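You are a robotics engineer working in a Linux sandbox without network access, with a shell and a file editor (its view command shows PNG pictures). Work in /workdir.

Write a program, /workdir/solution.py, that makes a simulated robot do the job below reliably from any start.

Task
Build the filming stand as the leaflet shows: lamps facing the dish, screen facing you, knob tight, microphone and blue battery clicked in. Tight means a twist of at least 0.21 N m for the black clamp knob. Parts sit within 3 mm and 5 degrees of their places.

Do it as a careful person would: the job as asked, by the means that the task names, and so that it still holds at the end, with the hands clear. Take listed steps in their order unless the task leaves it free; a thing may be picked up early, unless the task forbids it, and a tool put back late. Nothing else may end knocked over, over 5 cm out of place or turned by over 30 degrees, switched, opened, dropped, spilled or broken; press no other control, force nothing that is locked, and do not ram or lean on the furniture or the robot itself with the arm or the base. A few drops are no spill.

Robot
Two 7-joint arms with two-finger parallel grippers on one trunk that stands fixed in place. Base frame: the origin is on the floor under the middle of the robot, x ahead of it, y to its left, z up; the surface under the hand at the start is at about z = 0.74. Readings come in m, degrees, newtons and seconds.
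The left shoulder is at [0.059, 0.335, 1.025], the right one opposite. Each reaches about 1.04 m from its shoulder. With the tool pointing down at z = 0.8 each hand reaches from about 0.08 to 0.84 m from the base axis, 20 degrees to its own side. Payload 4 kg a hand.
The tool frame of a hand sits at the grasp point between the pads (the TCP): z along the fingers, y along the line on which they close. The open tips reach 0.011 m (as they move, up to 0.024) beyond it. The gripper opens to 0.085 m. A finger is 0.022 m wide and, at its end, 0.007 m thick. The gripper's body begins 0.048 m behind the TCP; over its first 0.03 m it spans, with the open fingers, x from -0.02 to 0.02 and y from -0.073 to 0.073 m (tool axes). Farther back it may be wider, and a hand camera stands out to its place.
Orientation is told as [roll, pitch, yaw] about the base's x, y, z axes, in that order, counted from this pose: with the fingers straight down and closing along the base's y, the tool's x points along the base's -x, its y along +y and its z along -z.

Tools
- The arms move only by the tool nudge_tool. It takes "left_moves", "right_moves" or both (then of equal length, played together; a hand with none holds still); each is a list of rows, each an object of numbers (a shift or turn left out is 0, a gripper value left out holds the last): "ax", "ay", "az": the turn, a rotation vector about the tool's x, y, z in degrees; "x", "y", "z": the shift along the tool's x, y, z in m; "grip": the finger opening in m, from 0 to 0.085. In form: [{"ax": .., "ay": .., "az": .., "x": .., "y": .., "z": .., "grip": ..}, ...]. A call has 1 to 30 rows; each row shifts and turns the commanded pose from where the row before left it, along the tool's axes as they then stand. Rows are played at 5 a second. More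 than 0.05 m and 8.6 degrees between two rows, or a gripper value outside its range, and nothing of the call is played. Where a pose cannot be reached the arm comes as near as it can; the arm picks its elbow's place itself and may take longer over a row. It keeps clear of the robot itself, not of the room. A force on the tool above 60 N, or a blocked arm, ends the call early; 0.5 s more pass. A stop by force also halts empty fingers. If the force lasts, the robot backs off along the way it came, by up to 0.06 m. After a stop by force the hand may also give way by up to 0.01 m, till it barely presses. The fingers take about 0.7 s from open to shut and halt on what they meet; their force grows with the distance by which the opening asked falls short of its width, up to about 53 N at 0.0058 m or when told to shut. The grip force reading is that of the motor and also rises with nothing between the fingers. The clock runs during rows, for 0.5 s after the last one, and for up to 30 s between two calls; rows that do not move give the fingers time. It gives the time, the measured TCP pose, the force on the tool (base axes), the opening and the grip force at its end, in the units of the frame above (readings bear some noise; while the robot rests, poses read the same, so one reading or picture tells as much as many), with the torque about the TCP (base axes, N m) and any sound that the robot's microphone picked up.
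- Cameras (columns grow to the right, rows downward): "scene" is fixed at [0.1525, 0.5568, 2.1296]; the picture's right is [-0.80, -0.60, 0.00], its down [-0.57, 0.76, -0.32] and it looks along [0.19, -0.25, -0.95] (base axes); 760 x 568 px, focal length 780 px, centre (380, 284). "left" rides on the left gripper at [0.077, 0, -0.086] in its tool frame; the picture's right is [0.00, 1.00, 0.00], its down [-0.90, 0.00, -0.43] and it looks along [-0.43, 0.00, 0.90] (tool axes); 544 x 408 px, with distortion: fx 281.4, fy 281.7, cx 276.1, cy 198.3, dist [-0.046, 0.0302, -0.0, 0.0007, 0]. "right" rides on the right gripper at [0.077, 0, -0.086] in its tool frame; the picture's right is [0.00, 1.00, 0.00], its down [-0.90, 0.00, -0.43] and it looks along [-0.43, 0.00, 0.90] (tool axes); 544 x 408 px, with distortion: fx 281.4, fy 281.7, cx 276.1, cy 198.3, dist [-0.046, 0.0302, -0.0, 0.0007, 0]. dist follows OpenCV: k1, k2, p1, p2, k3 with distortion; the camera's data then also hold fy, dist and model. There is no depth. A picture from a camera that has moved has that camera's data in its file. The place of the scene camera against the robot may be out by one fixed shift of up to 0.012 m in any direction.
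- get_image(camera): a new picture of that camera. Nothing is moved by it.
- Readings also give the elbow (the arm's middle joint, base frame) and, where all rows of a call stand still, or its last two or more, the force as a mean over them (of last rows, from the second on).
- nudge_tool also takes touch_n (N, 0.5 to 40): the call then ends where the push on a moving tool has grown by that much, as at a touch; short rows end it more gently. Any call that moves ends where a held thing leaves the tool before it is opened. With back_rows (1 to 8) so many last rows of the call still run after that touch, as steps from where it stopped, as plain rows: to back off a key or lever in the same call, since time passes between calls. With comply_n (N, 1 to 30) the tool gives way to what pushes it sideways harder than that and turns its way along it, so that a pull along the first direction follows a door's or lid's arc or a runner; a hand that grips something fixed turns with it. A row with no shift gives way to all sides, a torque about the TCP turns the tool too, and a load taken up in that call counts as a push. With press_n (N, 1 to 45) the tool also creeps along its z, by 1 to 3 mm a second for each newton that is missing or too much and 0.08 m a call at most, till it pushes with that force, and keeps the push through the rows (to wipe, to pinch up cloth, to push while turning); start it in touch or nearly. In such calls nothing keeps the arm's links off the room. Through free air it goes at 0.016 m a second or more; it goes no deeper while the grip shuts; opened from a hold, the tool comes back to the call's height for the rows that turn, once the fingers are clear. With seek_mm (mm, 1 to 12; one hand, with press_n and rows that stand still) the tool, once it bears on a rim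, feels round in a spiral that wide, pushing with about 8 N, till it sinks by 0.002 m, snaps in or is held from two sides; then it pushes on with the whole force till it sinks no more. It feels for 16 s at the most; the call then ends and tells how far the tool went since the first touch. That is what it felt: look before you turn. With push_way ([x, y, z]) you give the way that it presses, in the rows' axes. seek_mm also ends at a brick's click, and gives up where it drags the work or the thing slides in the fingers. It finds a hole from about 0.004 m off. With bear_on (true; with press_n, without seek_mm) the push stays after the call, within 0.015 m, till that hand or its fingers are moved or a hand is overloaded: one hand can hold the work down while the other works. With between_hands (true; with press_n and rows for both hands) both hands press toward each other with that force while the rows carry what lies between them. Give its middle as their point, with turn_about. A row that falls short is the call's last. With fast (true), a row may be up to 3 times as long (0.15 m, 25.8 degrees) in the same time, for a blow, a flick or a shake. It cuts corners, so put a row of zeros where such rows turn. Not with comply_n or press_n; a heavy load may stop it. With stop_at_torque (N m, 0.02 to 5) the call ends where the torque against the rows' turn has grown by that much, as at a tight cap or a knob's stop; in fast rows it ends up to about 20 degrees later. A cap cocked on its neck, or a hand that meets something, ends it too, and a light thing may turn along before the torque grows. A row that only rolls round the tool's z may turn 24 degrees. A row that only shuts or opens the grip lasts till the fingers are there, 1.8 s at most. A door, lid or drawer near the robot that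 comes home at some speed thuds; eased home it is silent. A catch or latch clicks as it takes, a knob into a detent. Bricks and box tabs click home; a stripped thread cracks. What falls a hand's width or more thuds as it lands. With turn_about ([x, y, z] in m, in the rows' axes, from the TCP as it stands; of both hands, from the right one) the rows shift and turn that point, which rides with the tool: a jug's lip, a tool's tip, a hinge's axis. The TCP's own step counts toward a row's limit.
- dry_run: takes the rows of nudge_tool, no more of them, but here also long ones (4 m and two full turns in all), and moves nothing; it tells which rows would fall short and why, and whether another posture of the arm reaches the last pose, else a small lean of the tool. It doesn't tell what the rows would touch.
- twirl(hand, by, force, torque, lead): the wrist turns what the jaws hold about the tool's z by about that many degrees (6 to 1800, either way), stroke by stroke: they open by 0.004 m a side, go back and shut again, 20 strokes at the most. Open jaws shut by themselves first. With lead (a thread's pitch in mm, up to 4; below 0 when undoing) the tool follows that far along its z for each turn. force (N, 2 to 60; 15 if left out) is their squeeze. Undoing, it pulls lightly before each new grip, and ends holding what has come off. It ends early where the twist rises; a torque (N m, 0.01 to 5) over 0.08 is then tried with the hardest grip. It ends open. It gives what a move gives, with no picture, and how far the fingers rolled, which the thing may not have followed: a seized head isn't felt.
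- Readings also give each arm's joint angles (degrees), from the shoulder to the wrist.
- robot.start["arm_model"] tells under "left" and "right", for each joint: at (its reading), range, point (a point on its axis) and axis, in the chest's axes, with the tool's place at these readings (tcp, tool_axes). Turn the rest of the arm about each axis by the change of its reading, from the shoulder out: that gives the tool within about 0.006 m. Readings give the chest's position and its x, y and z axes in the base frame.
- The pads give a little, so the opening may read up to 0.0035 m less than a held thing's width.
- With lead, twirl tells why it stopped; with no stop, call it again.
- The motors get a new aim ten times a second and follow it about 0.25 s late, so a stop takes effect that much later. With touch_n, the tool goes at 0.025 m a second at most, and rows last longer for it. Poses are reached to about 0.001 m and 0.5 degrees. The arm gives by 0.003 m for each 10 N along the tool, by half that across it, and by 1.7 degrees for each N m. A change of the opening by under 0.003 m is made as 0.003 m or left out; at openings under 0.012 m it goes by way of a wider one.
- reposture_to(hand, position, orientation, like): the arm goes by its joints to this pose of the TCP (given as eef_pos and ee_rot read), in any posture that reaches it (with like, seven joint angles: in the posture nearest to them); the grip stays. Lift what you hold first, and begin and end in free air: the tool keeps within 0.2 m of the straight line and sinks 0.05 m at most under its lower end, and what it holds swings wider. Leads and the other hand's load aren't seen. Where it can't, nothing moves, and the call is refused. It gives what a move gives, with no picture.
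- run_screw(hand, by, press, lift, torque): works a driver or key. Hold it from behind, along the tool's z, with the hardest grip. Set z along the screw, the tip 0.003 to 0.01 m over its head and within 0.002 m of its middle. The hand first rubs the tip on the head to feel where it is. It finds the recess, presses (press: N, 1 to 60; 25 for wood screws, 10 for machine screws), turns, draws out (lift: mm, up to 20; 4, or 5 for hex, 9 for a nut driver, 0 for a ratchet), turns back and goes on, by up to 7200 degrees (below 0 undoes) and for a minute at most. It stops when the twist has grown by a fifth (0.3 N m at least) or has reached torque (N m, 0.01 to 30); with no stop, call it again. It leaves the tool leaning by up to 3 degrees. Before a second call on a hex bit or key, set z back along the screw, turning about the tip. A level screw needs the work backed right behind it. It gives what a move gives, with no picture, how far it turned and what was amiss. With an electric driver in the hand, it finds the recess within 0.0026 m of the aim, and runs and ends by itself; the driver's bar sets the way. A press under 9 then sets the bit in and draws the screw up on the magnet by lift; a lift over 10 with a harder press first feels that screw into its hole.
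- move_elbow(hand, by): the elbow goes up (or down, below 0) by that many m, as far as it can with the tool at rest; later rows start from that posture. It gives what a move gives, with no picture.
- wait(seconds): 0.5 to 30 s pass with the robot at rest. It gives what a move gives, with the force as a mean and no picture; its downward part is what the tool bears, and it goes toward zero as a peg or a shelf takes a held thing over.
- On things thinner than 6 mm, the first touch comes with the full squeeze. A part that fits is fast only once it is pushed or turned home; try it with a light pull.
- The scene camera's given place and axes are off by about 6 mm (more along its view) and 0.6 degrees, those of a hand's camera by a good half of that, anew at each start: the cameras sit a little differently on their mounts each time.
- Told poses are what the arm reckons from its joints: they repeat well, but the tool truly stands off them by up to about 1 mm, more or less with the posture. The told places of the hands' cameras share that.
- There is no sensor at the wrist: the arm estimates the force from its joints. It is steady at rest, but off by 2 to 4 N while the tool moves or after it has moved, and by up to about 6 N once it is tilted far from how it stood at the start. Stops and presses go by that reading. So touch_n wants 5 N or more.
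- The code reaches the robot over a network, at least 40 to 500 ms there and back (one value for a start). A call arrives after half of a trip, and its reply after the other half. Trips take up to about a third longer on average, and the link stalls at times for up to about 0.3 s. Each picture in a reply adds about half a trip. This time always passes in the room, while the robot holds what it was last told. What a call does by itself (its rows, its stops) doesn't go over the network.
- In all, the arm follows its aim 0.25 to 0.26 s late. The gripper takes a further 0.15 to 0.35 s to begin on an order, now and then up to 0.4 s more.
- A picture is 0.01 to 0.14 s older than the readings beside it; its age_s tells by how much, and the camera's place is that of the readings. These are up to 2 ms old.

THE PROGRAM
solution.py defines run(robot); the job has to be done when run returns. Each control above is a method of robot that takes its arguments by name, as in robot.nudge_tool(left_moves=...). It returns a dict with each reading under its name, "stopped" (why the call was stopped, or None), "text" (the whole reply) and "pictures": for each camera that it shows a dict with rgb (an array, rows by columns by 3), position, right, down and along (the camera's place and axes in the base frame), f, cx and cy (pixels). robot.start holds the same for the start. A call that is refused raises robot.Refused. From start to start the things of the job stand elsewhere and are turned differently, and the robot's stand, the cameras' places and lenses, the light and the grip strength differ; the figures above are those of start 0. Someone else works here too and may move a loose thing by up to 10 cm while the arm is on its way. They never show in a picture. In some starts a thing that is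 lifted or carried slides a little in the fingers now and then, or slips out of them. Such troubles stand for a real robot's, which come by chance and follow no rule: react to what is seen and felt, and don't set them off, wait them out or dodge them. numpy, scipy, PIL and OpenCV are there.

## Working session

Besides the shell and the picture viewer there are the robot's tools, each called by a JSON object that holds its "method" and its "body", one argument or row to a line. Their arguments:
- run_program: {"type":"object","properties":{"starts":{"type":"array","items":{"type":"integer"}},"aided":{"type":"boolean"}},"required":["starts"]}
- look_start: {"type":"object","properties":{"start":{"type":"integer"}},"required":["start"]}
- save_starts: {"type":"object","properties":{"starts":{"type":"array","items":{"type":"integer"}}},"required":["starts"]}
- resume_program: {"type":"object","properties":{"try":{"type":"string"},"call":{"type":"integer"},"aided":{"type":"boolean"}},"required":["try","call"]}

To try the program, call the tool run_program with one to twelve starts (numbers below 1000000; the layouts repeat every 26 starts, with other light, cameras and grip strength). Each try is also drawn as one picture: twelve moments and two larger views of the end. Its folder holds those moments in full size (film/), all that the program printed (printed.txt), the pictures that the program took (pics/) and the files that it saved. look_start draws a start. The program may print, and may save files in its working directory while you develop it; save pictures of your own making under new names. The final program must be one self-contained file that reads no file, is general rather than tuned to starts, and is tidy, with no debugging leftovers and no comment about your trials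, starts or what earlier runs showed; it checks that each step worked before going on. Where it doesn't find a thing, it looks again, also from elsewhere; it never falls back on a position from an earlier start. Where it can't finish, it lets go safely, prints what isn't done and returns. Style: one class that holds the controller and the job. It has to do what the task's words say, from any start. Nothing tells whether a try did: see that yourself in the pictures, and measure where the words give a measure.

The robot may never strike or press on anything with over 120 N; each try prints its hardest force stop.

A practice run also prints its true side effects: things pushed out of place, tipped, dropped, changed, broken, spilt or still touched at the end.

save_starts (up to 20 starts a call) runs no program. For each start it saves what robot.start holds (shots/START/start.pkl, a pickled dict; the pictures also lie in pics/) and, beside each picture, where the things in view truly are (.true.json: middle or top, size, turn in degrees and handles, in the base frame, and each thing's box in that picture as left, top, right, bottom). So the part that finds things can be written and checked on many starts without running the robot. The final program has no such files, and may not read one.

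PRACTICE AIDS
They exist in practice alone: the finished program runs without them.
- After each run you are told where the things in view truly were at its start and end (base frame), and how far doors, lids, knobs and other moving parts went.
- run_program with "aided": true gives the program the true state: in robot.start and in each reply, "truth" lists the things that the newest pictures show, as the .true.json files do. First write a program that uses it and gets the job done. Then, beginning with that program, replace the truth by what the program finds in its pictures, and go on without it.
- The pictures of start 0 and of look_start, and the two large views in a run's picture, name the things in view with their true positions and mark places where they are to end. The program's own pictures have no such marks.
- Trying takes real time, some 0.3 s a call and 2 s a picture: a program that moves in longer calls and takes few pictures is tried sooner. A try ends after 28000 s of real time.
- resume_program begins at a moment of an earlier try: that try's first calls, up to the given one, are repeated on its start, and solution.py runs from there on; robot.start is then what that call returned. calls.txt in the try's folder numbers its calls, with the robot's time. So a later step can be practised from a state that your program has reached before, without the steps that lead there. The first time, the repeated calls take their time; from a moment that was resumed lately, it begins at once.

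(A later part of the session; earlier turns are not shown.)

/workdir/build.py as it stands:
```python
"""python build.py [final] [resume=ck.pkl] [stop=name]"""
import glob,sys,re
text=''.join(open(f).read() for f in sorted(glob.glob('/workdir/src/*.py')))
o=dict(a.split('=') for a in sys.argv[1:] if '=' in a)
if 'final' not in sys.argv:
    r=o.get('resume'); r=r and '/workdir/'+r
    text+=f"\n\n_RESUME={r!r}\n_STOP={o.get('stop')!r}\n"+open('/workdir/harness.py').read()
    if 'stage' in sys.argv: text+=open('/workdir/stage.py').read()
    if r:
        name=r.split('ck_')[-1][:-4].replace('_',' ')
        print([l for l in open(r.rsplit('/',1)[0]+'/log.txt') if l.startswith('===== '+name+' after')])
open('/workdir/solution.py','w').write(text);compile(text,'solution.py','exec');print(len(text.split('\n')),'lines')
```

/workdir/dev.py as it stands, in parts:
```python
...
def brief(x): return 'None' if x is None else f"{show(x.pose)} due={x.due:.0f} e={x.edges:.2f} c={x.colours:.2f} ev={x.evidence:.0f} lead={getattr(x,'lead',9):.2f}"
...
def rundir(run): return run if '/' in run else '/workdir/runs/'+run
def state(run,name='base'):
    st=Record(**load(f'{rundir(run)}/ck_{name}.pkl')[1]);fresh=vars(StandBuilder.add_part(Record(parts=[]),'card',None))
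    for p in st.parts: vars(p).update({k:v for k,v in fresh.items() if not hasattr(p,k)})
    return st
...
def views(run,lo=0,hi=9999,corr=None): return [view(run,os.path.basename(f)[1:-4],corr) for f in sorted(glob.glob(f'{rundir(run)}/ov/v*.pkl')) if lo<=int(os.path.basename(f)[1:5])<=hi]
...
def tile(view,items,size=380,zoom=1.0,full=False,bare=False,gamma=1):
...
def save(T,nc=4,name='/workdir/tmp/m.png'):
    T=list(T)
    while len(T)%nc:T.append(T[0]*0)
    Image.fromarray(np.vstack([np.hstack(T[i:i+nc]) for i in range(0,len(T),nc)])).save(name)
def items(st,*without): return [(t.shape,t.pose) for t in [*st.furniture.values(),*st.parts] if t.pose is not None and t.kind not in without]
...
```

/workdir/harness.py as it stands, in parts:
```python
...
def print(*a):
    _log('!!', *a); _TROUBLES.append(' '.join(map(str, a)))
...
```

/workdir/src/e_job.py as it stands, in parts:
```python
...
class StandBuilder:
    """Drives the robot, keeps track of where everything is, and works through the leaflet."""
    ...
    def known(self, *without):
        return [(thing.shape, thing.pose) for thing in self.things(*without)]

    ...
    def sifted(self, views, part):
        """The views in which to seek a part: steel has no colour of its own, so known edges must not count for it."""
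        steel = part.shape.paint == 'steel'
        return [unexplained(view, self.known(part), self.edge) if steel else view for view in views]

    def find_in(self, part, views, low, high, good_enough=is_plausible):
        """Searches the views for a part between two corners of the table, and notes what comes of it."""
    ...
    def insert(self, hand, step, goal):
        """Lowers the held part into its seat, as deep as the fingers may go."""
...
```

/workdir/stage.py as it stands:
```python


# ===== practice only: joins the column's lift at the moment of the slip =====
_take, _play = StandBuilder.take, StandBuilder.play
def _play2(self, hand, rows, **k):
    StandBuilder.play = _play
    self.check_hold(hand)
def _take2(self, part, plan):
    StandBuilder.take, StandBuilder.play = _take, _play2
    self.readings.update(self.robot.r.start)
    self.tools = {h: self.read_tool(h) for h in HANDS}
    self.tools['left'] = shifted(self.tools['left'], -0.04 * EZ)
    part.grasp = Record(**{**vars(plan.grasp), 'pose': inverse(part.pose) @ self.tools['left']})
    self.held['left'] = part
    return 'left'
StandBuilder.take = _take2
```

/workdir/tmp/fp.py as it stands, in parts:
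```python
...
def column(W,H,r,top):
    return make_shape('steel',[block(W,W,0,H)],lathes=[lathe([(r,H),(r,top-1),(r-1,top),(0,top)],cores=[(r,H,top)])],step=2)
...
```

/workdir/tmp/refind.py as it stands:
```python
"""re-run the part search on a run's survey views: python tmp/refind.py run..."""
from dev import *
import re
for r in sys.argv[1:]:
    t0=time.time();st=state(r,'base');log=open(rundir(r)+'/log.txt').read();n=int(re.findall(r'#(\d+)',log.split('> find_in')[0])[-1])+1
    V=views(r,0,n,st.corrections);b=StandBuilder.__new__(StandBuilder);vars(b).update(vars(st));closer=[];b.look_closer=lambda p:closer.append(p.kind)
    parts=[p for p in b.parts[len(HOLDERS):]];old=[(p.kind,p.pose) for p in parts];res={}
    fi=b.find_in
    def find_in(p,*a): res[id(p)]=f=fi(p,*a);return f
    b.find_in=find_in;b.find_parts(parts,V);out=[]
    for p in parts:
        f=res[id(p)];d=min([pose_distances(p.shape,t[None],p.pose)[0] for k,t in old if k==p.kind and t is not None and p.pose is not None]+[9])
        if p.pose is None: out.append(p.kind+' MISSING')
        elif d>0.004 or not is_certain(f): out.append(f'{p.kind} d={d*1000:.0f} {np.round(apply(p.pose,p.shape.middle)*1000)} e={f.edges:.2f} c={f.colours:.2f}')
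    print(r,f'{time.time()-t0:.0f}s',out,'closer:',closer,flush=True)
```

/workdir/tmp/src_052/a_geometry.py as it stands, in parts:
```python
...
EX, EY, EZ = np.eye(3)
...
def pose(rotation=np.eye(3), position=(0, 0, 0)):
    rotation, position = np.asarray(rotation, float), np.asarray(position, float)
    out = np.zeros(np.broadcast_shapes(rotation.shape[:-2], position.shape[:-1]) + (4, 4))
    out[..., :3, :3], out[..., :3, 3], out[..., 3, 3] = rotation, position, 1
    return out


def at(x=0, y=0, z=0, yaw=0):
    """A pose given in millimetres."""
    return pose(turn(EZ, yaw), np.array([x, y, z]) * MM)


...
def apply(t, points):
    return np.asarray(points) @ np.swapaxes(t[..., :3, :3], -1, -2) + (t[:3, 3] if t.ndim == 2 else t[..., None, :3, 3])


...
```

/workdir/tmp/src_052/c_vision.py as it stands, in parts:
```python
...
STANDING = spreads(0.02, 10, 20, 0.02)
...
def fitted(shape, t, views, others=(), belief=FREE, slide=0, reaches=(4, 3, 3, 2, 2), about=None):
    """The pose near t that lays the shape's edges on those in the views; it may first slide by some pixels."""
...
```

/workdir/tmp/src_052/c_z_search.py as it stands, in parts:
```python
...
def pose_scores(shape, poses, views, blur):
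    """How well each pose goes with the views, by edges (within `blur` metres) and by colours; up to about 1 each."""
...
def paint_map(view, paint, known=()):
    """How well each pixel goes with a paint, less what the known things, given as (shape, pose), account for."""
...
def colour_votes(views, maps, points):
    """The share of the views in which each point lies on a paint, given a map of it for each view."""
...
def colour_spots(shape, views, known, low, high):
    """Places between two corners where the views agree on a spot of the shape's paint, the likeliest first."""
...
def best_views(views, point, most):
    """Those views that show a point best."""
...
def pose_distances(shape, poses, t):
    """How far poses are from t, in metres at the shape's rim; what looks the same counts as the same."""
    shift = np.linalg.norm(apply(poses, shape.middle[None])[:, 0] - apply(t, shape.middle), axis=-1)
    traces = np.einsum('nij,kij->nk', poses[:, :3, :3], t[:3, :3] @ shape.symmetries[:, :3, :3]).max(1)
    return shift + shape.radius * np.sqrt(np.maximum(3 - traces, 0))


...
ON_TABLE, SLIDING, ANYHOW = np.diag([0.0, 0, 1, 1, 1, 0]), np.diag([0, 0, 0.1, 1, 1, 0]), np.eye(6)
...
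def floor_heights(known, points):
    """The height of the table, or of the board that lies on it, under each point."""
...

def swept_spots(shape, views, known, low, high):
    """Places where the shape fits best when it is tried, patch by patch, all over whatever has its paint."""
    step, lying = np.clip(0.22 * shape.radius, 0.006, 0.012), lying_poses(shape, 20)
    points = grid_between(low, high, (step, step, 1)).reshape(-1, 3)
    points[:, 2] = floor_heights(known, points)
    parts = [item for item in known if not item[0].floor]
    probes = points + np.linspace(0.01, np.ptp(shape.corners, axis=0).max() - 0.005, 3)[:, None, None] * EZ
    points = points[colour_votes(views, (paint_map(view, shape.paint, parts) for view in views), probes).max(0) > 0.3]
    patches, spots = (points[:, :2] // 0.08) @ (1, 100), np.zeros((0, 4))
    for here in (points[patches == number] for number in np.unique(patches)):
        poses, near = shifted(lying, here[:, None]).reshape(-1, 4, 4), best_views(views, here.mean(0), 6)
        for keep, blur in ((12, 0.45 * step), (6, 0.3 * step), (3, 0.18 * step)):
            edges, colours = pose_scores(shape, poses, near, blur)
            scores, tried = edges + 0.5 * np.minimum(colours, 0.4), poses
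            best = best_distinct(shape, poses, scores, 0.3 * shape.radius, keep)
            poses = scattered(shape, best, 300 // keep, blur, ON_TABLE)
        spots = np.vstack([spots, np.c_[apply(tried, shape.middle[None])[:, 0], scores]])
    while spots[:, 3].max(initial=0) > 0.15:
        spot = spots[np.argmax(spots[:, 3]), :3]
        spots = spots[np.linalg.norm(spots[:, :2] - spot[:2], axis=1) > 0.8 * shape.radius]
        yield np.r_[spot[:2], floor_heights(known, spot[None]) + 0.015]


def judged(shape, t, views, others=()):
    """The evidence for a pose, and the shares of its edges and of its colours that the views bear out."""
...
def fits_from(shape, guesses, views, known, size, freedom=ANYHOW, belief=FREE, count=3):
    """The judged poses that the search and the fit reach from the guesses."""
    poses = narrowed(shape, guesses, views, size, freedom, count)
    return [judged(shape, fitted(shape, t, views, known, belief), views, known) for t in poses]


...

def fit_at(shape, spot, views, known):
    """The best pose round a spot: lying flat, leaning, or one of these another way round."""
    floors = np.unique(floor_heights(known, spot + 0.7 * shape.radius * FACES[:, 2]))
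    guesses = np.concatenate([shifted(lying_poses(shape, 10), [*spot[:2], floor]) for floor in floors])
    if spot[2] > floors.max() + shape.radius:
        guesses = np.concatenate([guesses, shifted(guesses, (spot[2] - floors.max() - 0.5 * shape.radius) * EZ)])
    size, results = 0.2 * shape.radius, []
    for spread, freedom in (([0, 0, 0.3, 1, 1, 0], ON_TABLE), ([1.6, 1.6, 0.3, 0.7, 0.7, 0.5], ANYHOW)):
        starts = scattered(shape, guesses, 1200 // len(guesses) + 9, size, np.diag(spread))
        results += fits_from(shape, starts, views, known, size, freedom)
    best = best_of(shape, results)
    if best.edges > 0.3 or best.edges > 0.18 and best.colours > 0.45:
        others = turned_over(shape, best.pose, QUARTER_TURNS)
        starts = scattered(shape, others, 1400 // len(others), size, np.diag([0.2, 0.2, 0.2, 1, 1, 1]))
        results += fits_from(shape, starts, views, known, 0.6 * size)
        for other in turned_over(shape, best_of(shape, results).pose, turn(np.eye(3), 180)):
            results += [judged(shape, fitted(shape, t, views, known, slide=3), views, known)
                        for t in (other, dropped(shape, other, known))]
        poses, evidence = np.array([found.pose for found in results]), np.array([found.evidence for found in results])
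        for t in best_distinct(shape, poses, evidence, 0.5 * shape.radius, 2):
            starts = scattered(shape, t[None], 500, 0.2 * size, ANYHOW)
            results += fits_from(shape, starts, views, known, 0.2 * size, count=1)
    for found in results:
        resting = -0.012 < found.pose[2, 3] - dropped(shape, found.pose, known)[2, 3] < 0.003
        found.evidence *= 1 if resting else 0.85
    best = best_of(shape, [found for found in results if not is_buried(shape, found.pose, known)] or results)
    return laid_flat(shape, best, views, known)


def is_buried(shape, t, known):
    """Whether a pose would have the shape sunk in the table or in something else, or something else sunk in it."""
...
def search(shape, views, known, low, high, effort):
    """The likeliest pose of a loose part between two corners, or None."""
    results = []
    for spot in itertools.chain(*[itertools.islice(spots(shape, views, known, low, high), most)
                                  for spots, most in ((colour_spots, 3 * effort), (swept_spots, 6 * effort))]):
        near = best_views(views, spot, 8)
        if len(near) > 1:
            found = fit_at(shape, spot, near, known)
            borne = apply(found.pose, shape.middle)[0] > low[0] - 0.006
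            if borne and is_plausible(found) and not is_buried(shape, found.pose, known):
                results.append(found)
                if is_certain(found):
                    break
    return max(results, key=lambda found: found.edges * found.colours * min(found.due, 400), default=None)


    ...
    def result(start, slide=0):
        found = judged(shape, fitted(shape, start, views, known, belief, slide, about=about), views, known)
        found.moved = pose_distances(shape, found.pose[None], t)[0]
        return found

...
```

```bash
cd /workdir && cat > tmp/up1.py <<'E'
from dev import *
import re
def builder(st):
    b=StandBuilder.__new__(StandBuilder);vars(b).update(vars(st));return b
def groups(r):
    """(first call, last call, low, high) of each search in a log"""
    out=[];last=0
    files=[int(os.path.basename(f)[1:5]) for f in sorted(glob.glob(f'{rundir(r)}/ov/v*.pkl'))]
    for l in open(rundir(r)+'/log.txt'):
        m=re.match(r' *#(\d+)',l)
        if m: last=int(m.group(1))
        m=re.search(r'> find_in column@.* \[(\d+)\] \[([^]]*)\] \[([^]]*)\]',l)
        if m and 'is_certain' not in l:
            fs=[f for f in files if f<=last+1][-int(m.group(1)):]
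            out.append((fs[0],fs[-1],np.array(m.group(2).split(),float),np.array(m.group(3).split(),float)))
    return out
if __name__=='__main__':
  for r,true in (('057_start220',at(602,262,750,-87)),('056_start220',at(648,445,750,-86))):
    b=builder(state(r,'column'));p=[q for q in b.parts if q.kind=='column'][0];p.pose=None;K=b.known(p);S=p.shape
    for lo,hi,low,high in groups(r)[:3]:
        V=b.sifted(views(r,lo,hi),p);spot=np.r_[true[:2,3],0.765];near=best_views(V,spot,8)
        f=judged(S,fitted(S,true,near,K,STANDING,3),near,K)
        print(r,lo,hi,'true',brief(f),'buried',is_buried(S,f.pose,K))
        print('  fit_at',brief(fit_at(S,spot,near,K)))
        parts=[i for i in K if not i[0].floor];probes=np.r_[true[:2,3],0.75]+np.linspace(0.01,0.181,3)[:,None,None]*EZ
        print('  votes',colour_votes(V,(paint_map(v,S.paint,parts) for v in V),probes).ravel(),'scores',[pose_scores(S,f.pose[None],near[:6],bl).ravel() for bl in (0.0054,0.002)])
        sp=list(itertools.islice(swept_spots(S,V,K,[*low,0.747],[*high,0.83]),30))
        print('  swept',len(sp),[int(1000*np.linalg.norm(s[:2]-true[:2,3])) for s in sp],flush=True)
        if r[:3]=='057' and hi-lo>20: save([tile(v,[(S,f.pose)]+K,size=300,bare=True) for v in near]+[tile(v,[(S,f.pose)],size=300) for v in near],4)
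E
export PYTHONPATH=/workdir:$PYTHONPATH; timeout 560 python tmp/up1.py 2>&1 | tail -40
```

```text
057_start220 408 415 true [599.8 259.1 750. ] [ -0.    0.  -88.8] due=702 e=0.08 c=0.83 ev=-99 lead=9.00 buried False
  fit_at [676.1 375.5 758. ] [ 72.4 -86.5  17.7] due=571 e=0.13 c=0.99 ev=-64 lead=1.00
  votes [0.85 0.55 0.  ] scores [array([-0.12,  0.54]), array([-0.26,  0.54])]
  swept 9 [188, 286, 118, 283, 279, 96, 168, 72, 399]
057_start220 435 441 true [601.6 262.1 750. ] [  0.   -0.  -87.5] due=885 e=0.50 c=1.00 ev=226 lead=9.00 buried False
  fit_at [593.8 376.2 813. ] [-109.9   -2.7 -177.9] due=1490 e=0.15 c=1.00 ev=-138 lead=1.00
  votes [0.85 0.85 0.85] scores [array([0.45, 0.58]), array([0.29, 0.58])]
  swept 7 [0, 76, 117, 84, 133, 114, 216]
057_start220 443 490 true [601.8 262.2 750. ] [ -0.    0.  -87.8] due=1824 e=0.52 c=1.00 ev=507 lead=9.00 buried False
  fit_at [644.7 182.  761. ] [138.2 -89.1 155.1] due=2122 e=0.10 c=0.98 ev=-301 lead=1.00
  votes [0.92 0.88 0.81] scores [array([0.42, 0.55]), array([0.29, 0.55])]
  swept 17 [0, 277, 295, 469, 131, 264, 342, 434, 78, 291, 118, 399, 240, 191, 282, 245, 366]
056_start220 408 415 true [647.7 444.4 750. ] [ -0.   -0.  -85.1] due=1229 e=0.49 c=0.99 ev=305 lead=9.00 buried False
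  fit_at [676.4 285.  789.3] [179.2 -84.9  99.2] due=1005 e=0.11 c=0.92 ev=-105 lead=1.00
  votes [0.85 0.85 0.85] scores [array([0.33, 0.56]), array([0.21, 0.56])]
  swept 8 [0, 161, 190, 95, 129, 177, 117, 103]
056_start220 417 464 true [647.4 445.4 750. ] [ -0.    0.  -86.6] due=868 e=0.52 c=0.98 ev=238 lead=9.00 buried False
  fit_at [594.9 520.  759.3] [ -1.1 -89.4  91.9] due=1940 e=0.14 c=0.90 ev=-186 lead=1.00
  votes [0.85 0.81 0.74] scores [array([0.37, 0.58]), array([0.2 , 0.58])]
  swept 14 [626, 102, 171, 0, 427, 99, 367, 126, 261, 600, 418, 200, 154, 523]
056_start220 474 520 true [647.2 445.  750. ] [ -0.    0.  -84.4] due=880 e=0.57 c=1.00 ev=290 lead=9.00 buried False
  fit_at [683.8 314.2 760.3] [  91.2   81.1 -178.8] due=1749 e=0.09 c=0.82 ev=-221 lead=1.00
  votes [0.85 0.81 0.81] scores [array([0.32, 0.58]), array([0.2 , 0.58])]
  swept 17 [348, 176, 93, 0, 604, 244, 266, 198, 173, 172, 364, 430, 233, 609, 425, 600, 75]
```

View /workdir/tmp/m.png

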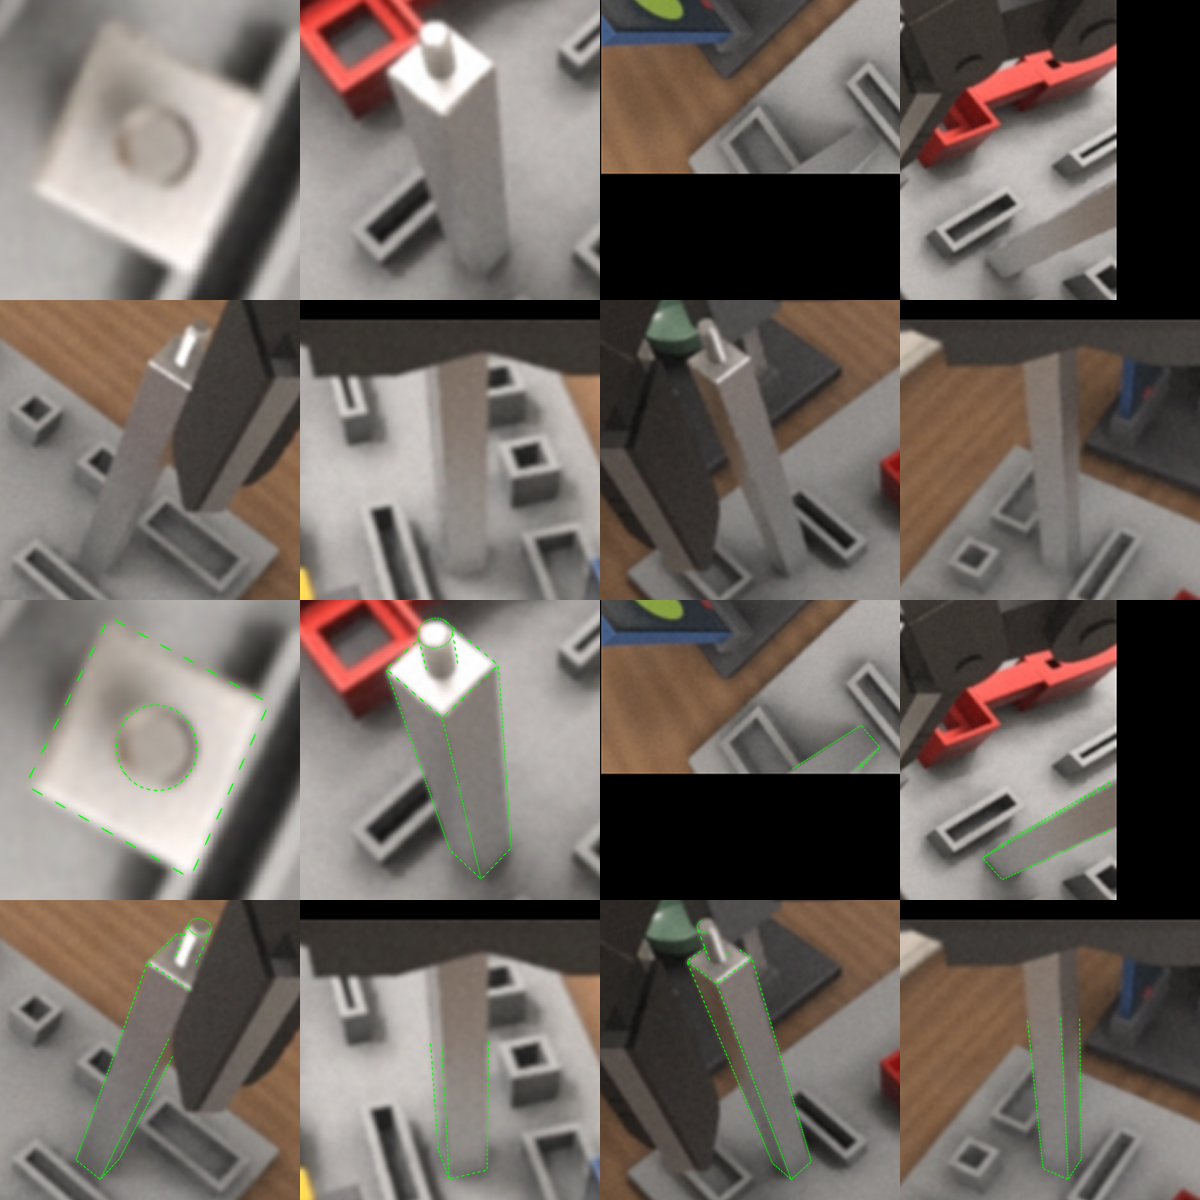

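```bash
cd /workdir && grep -n "colour_spots\|swept_spots\|fit_at(" src/*.py && python - <<'E'
p='src/c_z_search.py'; s=open(p).read()
def rep(a,b):
    global s
    assert s.count(a)==1,(s.count(a),a); s=s.replace(a,b)
rep('''def swept_spots(shape, views, known, low, high):
    """Places where the shape fits best when it is tried, patch by patch, all over whatever has its paint."""''',
'''def swept_spots(shape, views, known, low, high):
    """Places, each with a pose, where the shape fits best when it is tried all over whatever has its paint."""''')
rep('''    patches, spots = (points[:, :2] // 0.08) @ (1, 100), np.zeros((0, 4))
''','''    patches, results = (points[:, :2] // 0.08) @ (1, 100), []
''')
rep('''        spots = np.vstack([spots, np.c_[apply(tried, shape.middle[None])[:, 0], scores]])
    while spots[:, 3].max(initial=0) > 0.15:
        spot = spots[np.argmax(spots[:, 3]), :3]
        spots = spots[np.linalg.norm(spots[:, :2] - spot[:2], axis=1) > 0.8 * shape.radius]
        yield np.r_[spot[:2], floor_heights(known, spot[None]) + 0.015]
''','''        results += [(score, apply(t, shape.middle), t) for score, t in zip(scores, tried) if score > 0.15]
    while results:
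        _, spot, t = max(results, key=lambda result: result[0])
        results = [result for result in results if np.linalg.norm((result[1] - spot)[:2]) > 0.8 * shape.radius]
        yield np.r_[spot[:2], floor_heights(known, spot[None]) + 0.015], t
''')
rep('''def fit_at(shape, spot, views, known):
    """The best pose round a spot: lying flat, leaning, or one of these another way round."""''',
'''def fit_at(shape, spot, views, known, hint=None):
    """The best pose round a spot: near a hinted one, lying flat, leaning, or one of these another way round."""''')
rep('''    size, results = 0.2 * shape.radius, []
    for spread''','''    size = 0.2 * shape.radius
    results = [] if hint is None else fits_from(shape, hint[None], views, known, 0.003, ON_TABLE, STANDING, 1)
    for spread''')
rep('''    results = []
    for spot in itertools.chain(*[itertools.islice(spots(shape, views, known, low, high), most)
                                  for spots, most in ((colour_spots, 3 * effort), (swept_spots, 6 * effort))]):
        near = best_views(views, spot, 8)
        if len(near) > 1:
            found = fit_at(shape, spot, near, known)
''','''    results, task = [], (shape, views, known, low, high)
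    by_colour = ((spot, None) for spot in itertools.islice(colour_spots(*task), 3 * effort))
    for spot, hint in itertools.chain(by_colour, itertools.islice(swept_spots(*task), 6 * effort)):
        near = best_views(views, spot, 8)
        if len(near) > 1:
            found = fit_at(shape, spot, near, known, hint)
''')
open(p,'w').write(s)
E
cat > tmp/up2.py <<'E'
from dev import *
sys.path.insert(0,'/workdir/tmp')
from up1 import builder,groups
r=sys.argv[1];true={'057':at(602,262,750,-87),'056':at(648,445,750,-86)}[r[:3]]
b=builder(state(r,'column'));p=[q for q in b.parts if q.kind=='column'][0]
for lo,hi,low,high in groups(r)[r[:3]=='057':][:6]:
    p.pose=None;t0=time.time();f=b.find_in(p,views(r,lo,hi),low,high)
    print(r,lo,hi,brief(f),f and round(1000*pose_distances(p.shape,f.pose[None],true)[0]),f'{time.time()-t0:.0f}s',flush=True)
E
export PYTHONPATH=/workdir:$PYTHONPATH OMP_NUM_THREADS=1 OPENBLAS_NUM_THREADS=1; echo 056_start220 057_start220 | timeout 560 xargs -P 2 -n 1 python tmp/up2.py 2>&1 | tail -30; ls runs/*/ov/stage_*.pkl | wc -l; grep -l "stage_" tmp/*.py
```

```text
src/c_z_search.py:116:def colour_spots(shape, views, known, low, high):
src/c_z_search.py:217:def swept_spots(shape, views, known, low, high):
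src/c_z_search.py:320:def fit_at(shape, spot, views, known):
src/c_z_search.py:366:                                  for spots, most in ((colour_spots, 3 * effort), (swept_spots, 6 * effort))]):
src/c_z_search.py:369:            found = fit_at(shape, spot, near, known)
src/c_z_search.py:381:    for spot in itertools.islice(colour_spots(shape, views, known, [*low, TABLE + 0.012], [*high, TABLE + 0.012]), 4):
src/e_job.py:448:            found = fit_at(part.shape, middle, views, others)
057_start220 435 441 [601.6 262.  750. ] [-0.   0.  92.4] due=885 e=0.50 c=1.00 ev=227 lead=0.70 1 11s
056_start220 408 415 [647.7 444.3 750. ] [-0.   0.   4.8] due=1229 e=0.50 c=0.99 ev=308 lead=0.81 2 14s
057_start220 443 490 [601.8 262.2 750. ] [0.  0.  2.1] due=1820 e=0.52 c=1.00 ev=508 lead=0.21 2 36s
056_start220 417 464 [647.4 445.3 750. ] [0.  0.  3.4] due=868 e=0.52 c=0.98 ev=241 lead=0.60 2 36s
056_start220 474 520 [647.2 445.  750. ] [0.  0.  5.7] due=880 e=0.57 c=1.00 ev=289 lead=0.40 4 19s
057_start220 501 546 [601.9 262.2 750. ] [-0.  -0.  92.1] due=1750 e=0.51 c=1.00 ev=469 lead=0.39 2 32s
056_start220 537 584 [647.4 445.  750. ] [ 0.  -0.   2.6] due=833 e=0.49 c=0.99 ev=210 lead=0.36 3 35s
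057_start220 559 606 [601.9 262.2 750. ] [0.  0.  2.1] due=1833 e=0.49 c=1.00 ev=444 lead=0.18 2 34s
056_start220 594 640 [647.2 445.2 750. ] [ 0. -0.  6.] due=892 e=0.57 c=1.00 ev=292 lead=0.61 4 20s
057_start220 616 662 [602.1 262.3 750. ] [-0.   0.  92.3] due=1754 e=0.52 c=1.00 ev=477 lead=0.27 2 32s
056_start220 651 697 [647.3 445.1 750. ] [ 0.  -0.   2.8] due=858 e=0.51 c=0.98 ev=231 lead=0.58 3 36s
057_start220 674 721 [601.9 262.  750. ] [0. 0. 2.] due=1831 e=0.52 c=1.00 ev=497 lead=0.20 2 35s
77
tmp/st1.py
tmp/st2.py
tmp/st3.py
tmp/stage_search.py
```

```bash
cd /workdir && export PYTHONPATH=/workdir:$PYTHONPATH OMP_NUM_THREADS=1 OPENBLAS_NUM_THREADS=1; ls -d runs/049_* runs/055_* | xargs -n1 basename | timeout 570 xargs -P 2 -n 1 python tmp/refind.py 2>&1 | cut -c1-300 | tail -20; python build.py stage resume=runs/055_start220/ck_column.pkl stop=knob
```

```text
049_start193 29s ['dish d=5 [349. 251. 763.] e=0.75 c=0.76'] closer: []
049_start188 31s [] closer: []
049_start197 25s [] closer: []
049_start195 31s [] closer: ['knob']
049_start201 40s [] closer: []
049_start199 48s [] closer: ['knob']
049_start204 26s [] closer: []
049_start202 30s [] closer: []
049_start206 35s [] closer: []
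049_start29 45s [] closer: ['camera']
049_start33 27s [] closer: []
049_start73 28s [] closer: []
055_start208 38s [] closer: []
055_start212 31s [] closer: []
055_start220 34s [] closer: []
['===== column after call 400 t=751 real=692\n']
3148 lines
```

{"method": "resume_program", "body": {
  "try": "052_start220",
  "call": 354
}}

```text
start 220: the program ran to its end; ended at 777 s after 60 calls; force stops 0; side effects: none; picture: runs/058_start220/film.png
truly, at the start (base frame, m): camera stand base middle [0.55, 0.031, 0.772], turned -88.0 degrees; small tasting dish middle [0.373, 0.168, 0.759], turned 24.0 degrees; white reflector card middle [0.568, 0.415, 0.79], turned -90.0 degrees; blue monitor middle [0.568, 0.26, 0.807], turned -90.0 degrees; white power bank middle [0.473, 0.221, 0.792], turned 86.0 degrees; square column middle [0.648, 0.445, 0.843], turned -90.0 degrees; red boom middle [0.492, 0.359, 0.766], turned -7.0 degrees; small black camera middle [0.492, -0.284, 0.773], turned 124.0 degrees; orange windshield middle [0.575, -0.482, 0.756], turned 16.0 degrees; lamp stalk middle [0.648, 0.36, 0.795], turned -90.0 degrees; grey lamp head middle [0.725, -0.389, 0.758], turned -74.0 degrees; yellow lamp battery middle [0.588, -0.2, 0.77], turned 104.0 degrees; lamp diffuser middle [0.643, -0.18, 0.781], turned -90.0 degrees; lamp stalk middle [0.648, 0.3, 0.795], turned -90.0 degrees; grey lamp head middle [0.355, -0.099, 0.765], turned -116.0 degrees; yellow lamp battery middle [0.397, -0.227, 0.77], turned -38.0 degrees
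truly, at the end (base frame, m): camera stand base middle [0.55, 0.031, 0.772], turned -88.0 degrees; small tasting dish middle [0.52, 0.031, 0.768], turned -45.0 degrees; white reflector card middle [0.576, 0.033, 0.795], turned -88.0 degrees; blue monitor middle [0.619, 0.112, 0.812], turned -88.0 degrees; white power bank middle [0.625, -0.044, 0.797], turned 92.0 degrees; square column middle [0.619, 0.034, 0.848], turned -88.0 degrees; red boom middle [0.586, 0.033, 0.921], turned -88.0 degrees; small black camera middle [0.492, -0.284, 0.773], turned 124.0 degrees; orange windshield middle [0.575, -0.482, 0.756], turned 16.0 degrees; lamp stalk middle [0.516, 0.13, 0.8], turned -88.0 degrees; grey lamp head middle [0.524, -0.067, 0.85], turned -178.0 degrees; yellow lamp battery middle [0.517, 0.132, 0.873], turned -177.0 degrees; lamp diffuser middle [0.524, -0.055, 0.86], turned -178.0 degrees; lamp stalk middle [0.524, -0.07, 0.8], turned -88.0 degrees; grey lamp head middle [0.517, 0.127, 0.85], turned 3.0 degrees; yellow lamp battery middle [0.524, -0.072, 0.873], turned -178.0 degrees
column: the column has turned in the left hand
troubles=1 calls=460 t=776 real=114 cpu=28
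```

```bash
cd /workdir && sed 's/ q=\[[^]]*\]//' runs/058_start220/log.txt | cut -c1-200 | tail -32; grep -h "seated_boom" runs/04[789]_*/log.txt runs/055*/log.txt | awk 'NR%2==1' | cut -c1-110 | head -30; python build.py resume=runs/058_start220/ck_knob.pkl; tail -2 runs/058_start220/calls.txt
```

```text
 > line_up left boom [587.7  33.  901.1][  0.    0.2 -87.5]
  #444 t=753 nudge l n=18  p=[ 579.5   33.7 1000.4] r=[0. 0. 3.] F=[ 0.2 -0.6 -2.1] w=22.0 g=43  
  #445 t=755 move_ l n=0 {'by': 0.3} p=[ 578.8   33.1 1000.2] r=[0. 0. 2.] F=[-0.4 -1.5 -2.3] w=22.0 g=43  left hand out of reach, approached as far as the arm can: row 1
  ~ 0446_012_see_stand_base d=[ 0.2 -0.1 -0. ][0. 0. 0.] due=658 e=0.56 c=0.78
  ~ 0446_013_see_stand_column d=[0. 0. 0.][0. 0. 0.] due=0 e=0.00 c=0.00
  ~ 0446_014_see_held_boom d=[ 0.  -0.2  0.2][-0.2 -0.1 -0.1] due=1973 e=0.64 c=0.99
  #447 t=756 nudge l n=2  p=[ 579.6   32.3 1000.1] r=[ 0. -0.  2.] F=[ 0.5 -1.  -3. ] w=22.0 g=43  
  #448 t=759 nudge l n=8 {'touch_n': 8} p=[580.2  32.4 970.1] r=[ 0. -0.  2.] F=[-1.  -0.5 -3.2] w=22.0 g=43  
  ~ 0449_015_see_stand_base d=[-0.  -0.5  0. ][-0. -0.  0.] due=514 e=0.48 c=0.77
  ~ 0449_016_see_stand_column d=[0. 0. 0.][0. 0. 0.] due=0 e=0.00 c=0.00
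  > look_across left boom
   #450 t=762 nudge r n=9 {'fast': True} p=[ 615.5  -70.7 1007.2] r=[ -25.   35. -105.] F=[-0.2 -0.2 -1.3] w=85.3 g=0  
   #452 t=765 nudge r n=9 {'fast': True} p=[ 409.5 -501.3 1068.7] r=[ -0.   0. -90.] F=[-0.3  0.6 -0.8] w=85.3 g=0  
   ~ 0452_017_look_across_column d=[-0.3  0.7 -0. ][-0. -0. -0.] due=96 e=0.62 c=0.93
  < look_across cpu=0.3 (.)
  ~ 0452_018_see_held_boom d=[ 0.1 -0.7 -2.4][-1.7  0.1 -0. ] due=2902 e=0.51 c=0.98
  #453 t=767 nudge l n=2  p=[578.2  32.1 970.8] r=[ 0. -2.  3.] F=[-0.5 -2.2 -2. ] w=22.0 g=43  
 < line_up cpu=1.5 [578.8  32.4 942.4][ 179.7    1.9 -177.4]
 > press_in left boom [578.8  32.4 942.4][ 179.7    1.9 -177.4] [-0. -0.  1.] 0.0000
  #454 t=769 nudge l n=8 {'touch_n': 6} p=[578.5  32.2 947.5] r=[ 0. -2.  3.] F=[-1.5  1.1 -1.8] w=22.0 g=43 STOP stopped in row 8 (left hand): the force on the tool changed by as much as was asked; t
  #455 t=770 nudge l n=2 {'touch_n': 11} p=[578.3  32.1 947.3] r=[ 0. -2.  3.] F=[-2.3  1.1  7.6] w=22.0 g=43  
 < press_in cpu=0.0 True
#456 t=772 nudge l n=2  p=[578.2  32.3 947.1] r=[ 0. -2.  3.] F=[-1.2 -0.2 -1.4] w=44.3 g=0  
#457 t=774 nudge l n=3  p=[578.1  32.3 981.1] r=[ 0. -2.  3.] F=[-1.1 -1.3 -1. ] w=44.3 g=0  
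#458 t=775 nudge l n=2  p=[579.   31.6 987.2] r=[ 0. -2.  3.] F=[-0.2 -1.1 -1. ] w=44.3 g=0  
> see_seated left boom@[586.5  32.5 906.1][ -0.    0.2 -87.5] boom
 #459 t=776 nudge l n=2  p=[579.   31.7 987.1] r=[ 0. -2.  3.] F=[-0.1 -1.1 -1. ] w=85.0 g=0  
 ~ 0460_019_see_stand_base d=[-0.   0.2 -0. ][-0.  -0.   0.1] due=779 e=0.47 c=0.88
 ~ 0460_020_see_stand_column d=[-0.1 -0.2 -0. ][ 0.4 -0.1 -0. ] due=59 e=0.44 c=0.84
 ~ 0460_021_seated_boom d=[-0.3 -0.3  1.3][ 1.  -0.3 -0.2] due=1625 e=0.47 c=0.99
< see_seated cpu=0.3 0.0013
===== knob after call 460 t=776 real=114
 ~ 0532_161_seated_boom d=[-0.  -0.6 -0.4][ 0.8  0.2 -0.1] due=1569 e=0.63 c=0.99
 ~ 0542_154_seated_boom d=[-0.3 -0.2 -0.6][ 0.9 -0.4 -0.4] due=1761 e=0.50 c=0.99
 ~ 0562_154_seated_boom d=[-0.1 -0.7 -0.2][ 1.  -0.3 -0. ] due=1643 e=0.53 c=0.99
 ~ 0560_169_seated_boom d=[-0.1 -0.  -0.8][ 0.9 -0.1 -0.4] due=2018 e=0.49 c=0.99
 ~ 0802_198_seated_boom d=[ 0.1 -0.1 -0.9][ 0.8 -0.1 -0. ] due=1684 e=0.53 c=0.96
 ~ 0810_244_seated_boom d=[ 0.3 -1.2 -0.3][ 0.2 -0.6  0. ] due=5096 e=0.66 c=0.91
 ~ 0723_248_seated_boom d=[ 0.3 -1.4 -0.4][ 0.4 -1.1 -0.3] due=5132 e=0.63 c=0.89
 ~ 0875_274_seated_boom d=[ 0.5 -1.2 -0.2][ 0.4 -0.7  0.1] due=5011 e=0.62 c=0.90
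 ~ 0911_270_seated_boom d=[-0.4 -0.9 -0.4][ 0.4 -0.9 -0.3] due=5093 e=0.63 c=0.91
 ~ 0438_147_seated_boom d=[-0.3 -0.3 -0.9][ 0.9 -0.   0.1] due=1719 e=0.50 c=0.99
 ~ 0372_135_seated_boom d=[-0.5 -0.5 -0.3][ 1.  -0.6 -0.1] due=1656 e=0.54 c=0.99
 ~ 0413_141_seated_boom d=[-0.1 -0.7 -0.6][ 0.7 -0.3 -0.4] due=1517 e=0.59 c=0.99
 ~ 0432_143_seated_boom d=[-0.3 -0.5 -0.2][ 1.2 -0.3 -0.2] due=1442 e=0.67 c=0.99
 ~ 0436_144_seated_boom d=[-0.2 -0.5 -0.1][ 1.   0.1 -0.3] due=1832 e=0.57 c=0.99
 ~ 0439_148_seated_boom d=[-0.1 -0.7 -0.1][1.1 0.1 0.2] due=1476 e=0.71 c=0.99
 ~ 0432_151_seated_boom d=[-0.1 -0.7 -0.2][ 0.9  0.2 -0.4] due=1539 e=0.68 c=0.99
 ~ 0402_141_seated_boom d=[-0.1 -0.7 -0.2][ 0.8 -0.2  0.1] due=1533 e=0.70 c=0.94
 ~ 0488_162_seated_boom d=[ 0.1 -0.6 -0.4][ 1.  -0.4 -0.5] due=1739 e=0.60 c=0.99
 ~ 0418_141_seated_boom d=[ 0.1 -1.  -0. ][ 1.4 -0.  -0.4] due=1460 e=0.66 c=0.99
 ~ 0413_143_seated_boom d=[-0.1 -0.2  7.6][ 0.9 -0.4 -0.5] due=1698 e=0.49 c=0.99
 ~ 0666_239_seated_boom d=[ 0.3 -0.7 -0.3][ 0.2 -0.4 -0.4] due=4818 e=0.62 c=0.90
 ~ 0632_236_seated_boom d=[-0.6 -0.8 -0. ][ 0.4 -1.1 -0.2] due=4967 e=0.74 c=0.93
 ~ 0894_317_seated_boom d=[-0.3 -1.5 -0.4][ 0.7  0.1 -0.5] due=4869 e=0.61 c=0.90
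 ~ 0879_303_seated_boom d=[ 0.8 -1.2  0. ][ 0.3 -0.1  0. ] due=5221 e=0.65 c=0.91
 ~ 0738_271_seated_boom d=[ 0.3 -1.1 -0.3][ 0.2 -1.1  0. ] due=4880 e=0.59 c=0.91
['===== knob after call 460 t=776 real=114\n']
3132 lines
413 776.5 s nudge_tool
414 776.7 s get_image
```

{"method": "resume_program", "body": {
  "try": "058_start220",
  "call": 414
}}

```text
start 220: the program ran to its end; ended at 1303 s after 164 calls; force stops 0; side effects: none; picture: runs/059_start220/film.png
truly, at the start (base frame, m): camera stand base middle [0.55, 0.031, 0.772], turned -88.0 degrees; small tasting dish middle [0.373, 0.168, 0.759], turned 24.0 degrees; white reflector card middle [0.568, 0.415, 0.79], turned -90.0 degrees; blue monitor middle [0.568, 0.26, 0.807], turned -90.0 degrees; white power bank middle [0.473, 0.221, 0.792], turned 86.0 degrees; square column middle [0.648, 0.445, 0.843], turned -90.0 degrees; red boom middle [0.492, 0.359, 0.766], turned -7.0 degrees; small black camera middle [0.492, -0.284, 0.773], turned 124.0 degrees; orange windshield middle [0.575, -0.482, 0.756], turned 16.0 degrees; lamp stalk middle [0.648, 0.36, 0.795], turned -90.0 degrees; grey lamp head middle [0.725, -0.389, 0.758], turned -74.0 degrees; yellow lamp battery middle [0.588, -0.2, 0.77], turned 104.0 degrees; lamp diffuser middle [0.643, -0.18, 0.781], turned -90.0 degrees; lamp stalk middle [0.648, 0.3, 0.795], turned -90.0 degrees; grey lamp head middle [0.355, -0.099, 0.765], turned -116.0 degrees; yellow lamp battery middle [0.397, -0.227, 0.77], turned -38.0 degrees
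truly, at the end (base frame, m): camera stand base middle [0.55, 0.031, 0.772], turned -88.0 degrees; small tasting dish middle [0.52, 0.031, 0.768], turned -45.0 degrees; white reflector card middle [0.576, 0.033, 0.795], turned -88.0 degrees; blue monitor middle [0.619, 0.112, 0.812], turned -88.0 degrees; white power bank middle [0.625, -0.044, 0.797], turned 92.0 degrees; square column middle [0.619, 0.034, 0.848], turned -88.0 degrees; red boom middle [0.586, 0.032, 0.917], turned -88.0 degrees; small black camera middle [0.519, 0.029, 0.929], turned 92.0 degrees; orange windshield middle [0.665, 0.034, 0.973], turned 104.0 degrees; grey lamp head middle [0.524, -0.067, 0.85], turned -178.0 degrees; yellow lamp battery middle [0.517, 0.132, 0.873], turned -177.0 degrees; lamp diffuser middle [0.524, -0.055, 0.86], turned -178.0 degrees; grey lamp head middle [0.517, 0.127, 0.85], turned 3.0 degrees; yellow lamp battery middle [0.524, -0.072, 0.873], turned -178.0 degrees; lamp diffuser middle [0.517, 0.114, 0.86], turned -177.0 degrees; black clamp knob middle [0.619, 0.033, 0.943], turned 55.0 degrees
The filming stand is built.
troubles=1 calls=624 t=1303 real=755 cpu=18
```

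```bash
cd /workdir && python build.py final && cat > tmp/felt.py <<'E'
import re,glob,collections,numpy as np
D=collections.defaultdict(list)
for d in sorted(glob.glob('runs/04[4-9]_*')+glob.glob('runs/05[0158]_*')):
    try: L=open(d+'/log.txt').read().split('\n')
    except: continue
    for i,l in enumerate(L):
        m=re.search(r'> press_in (\w+) ([a-z ]+) \[([^]]*)\].* ([\d.]+)$',l)
        if not m: continue
        z0=float(m.group(3).split()[2]);z=None;seen=None;ok=False
        for k in L[i+1:i+70]:
            if '< press_in' in k:
                ok='True' in k
                if not ok: break
            p=re.search(r' p=\[([^]]*)\]',k)
            if p and not ok: z=float(p.group(1).split()[2])
            s=re.search(r'< see_seated cpu=\S+ (\S+)',k)
            if s: seen=1000*float(s.group(1));break
            if '!!' in k: break
        if ok and seen is not None: D[m.group(2).replace('left ','').replace('right ','')].append((z-z0,seen,d[5:]))
for k,v in D.items():
    f=np.array([x[0] for x in v]);s=np.array([x[1] for x in v]);home=s<=2
    print(k,len(v),'seen home',home.sum(),'felt pct',np.percentile(f[home],[5,50,95]).round(1) if home.any() else '', 'felt>2.5:',[(round(a,1),round(b,1),c) for a,b,c in v if a>2.5 and b<=2][:6], 'n',int((f[home]>2.5).sum()))
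E
python tmp/felt.py
```

```text
3015 lines
reflector card 60 seen home 60 felt pct [-0.8 -0.2  0.4] felt>2.5: [] n 0
dish 61 seen home 61 felt pct [-0.2  0.2  0.6] felt>2.5: [] n 0
monitor 59 seen home 59 felt pct [-1.1 -0.6  0.7] felt>2.5: [] n 0
power bank 59 seen home 59 felt pct [-1.5 -0.7  1.1] felt>2.5: [] n 0
stalk 117 seen home 116 felt pct [-1.4 -0.3  0.5] felt>2.5: [(13.9, -0.2, '055_start208')] n 1
lamp 115 seen home 115 felt pct [-1.  -0.3  0.3] felt>2.5: [(2.7, -0.1, '044_start156')] n 1
diffuser 116 seen home 116 felt pct [11.3 16.5 18.2] felt>2.5: [(18.3, -0.0, '044_start154'), (16.7, -0.1, '044_start154'), (16.2, -0.1, '044_start155'), (15.0, -0.1, '044_start155'), (17.9, -0.0, '044_start156'), (16.2, -0.0, '044_start156')] n 115
lamp battery 116 seen home 115 felt pct [-1.2 -0.4  0.8] felt>2.5: [(8.9, -0.1, '044_start162'), (10.7, -0.2, '045_start187'), (7.7, -0.1, '049_start188')] n 3
column 59 seen home 59 felt pct [-2.  -0.8  0.9] felt>2.5: [] n 0
boom 50 seen home 49 felt pct [-1.  -0.3  4.2] felt>2.5: [(5.6, -0.3, '045_start185'), (2.9, 0.3, '048_start70'), (3.1, -0.3, '055_start212'), (6.6, -0.3, '055_start220'), (4.9, 1.3, '058_start220')] n 5
knob 49 seen home 49 felt pct [6.2 6.9 7.6] felt>2.5: [(6.2, 0.5, '044_start154'), (6.6, 0.5, '044_start155'), (7.5, 0.2, '044_start156'), (6.3, 0.3, '044_start158'), (7.8, -0.3, '044_start160'), (6.9, 0.4, '044_start162')] n 49
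microphone 49 seen home 49 felt pct [-1.4 -0.5  0.6] felt>2.5: [] n 0
camera 49 seen home 49 felt pct [-1.1 -0.3  0.5] felt>2.5: [] n 0
windshield 50 seen home 48 felt pct [-1.8 -0.7  1. ] felt>2.5: [] n 0
blue battery 72 seen home 66 felt pct [-1.5  0.5  2.7] felt>2.5: [(4.2, 0.1, '048_start157'), (3.0, 0.0, '048_start161'), (5.7, 0.2, '049_start195'), (3.8, 0.2, '055_start208')] n 4
```

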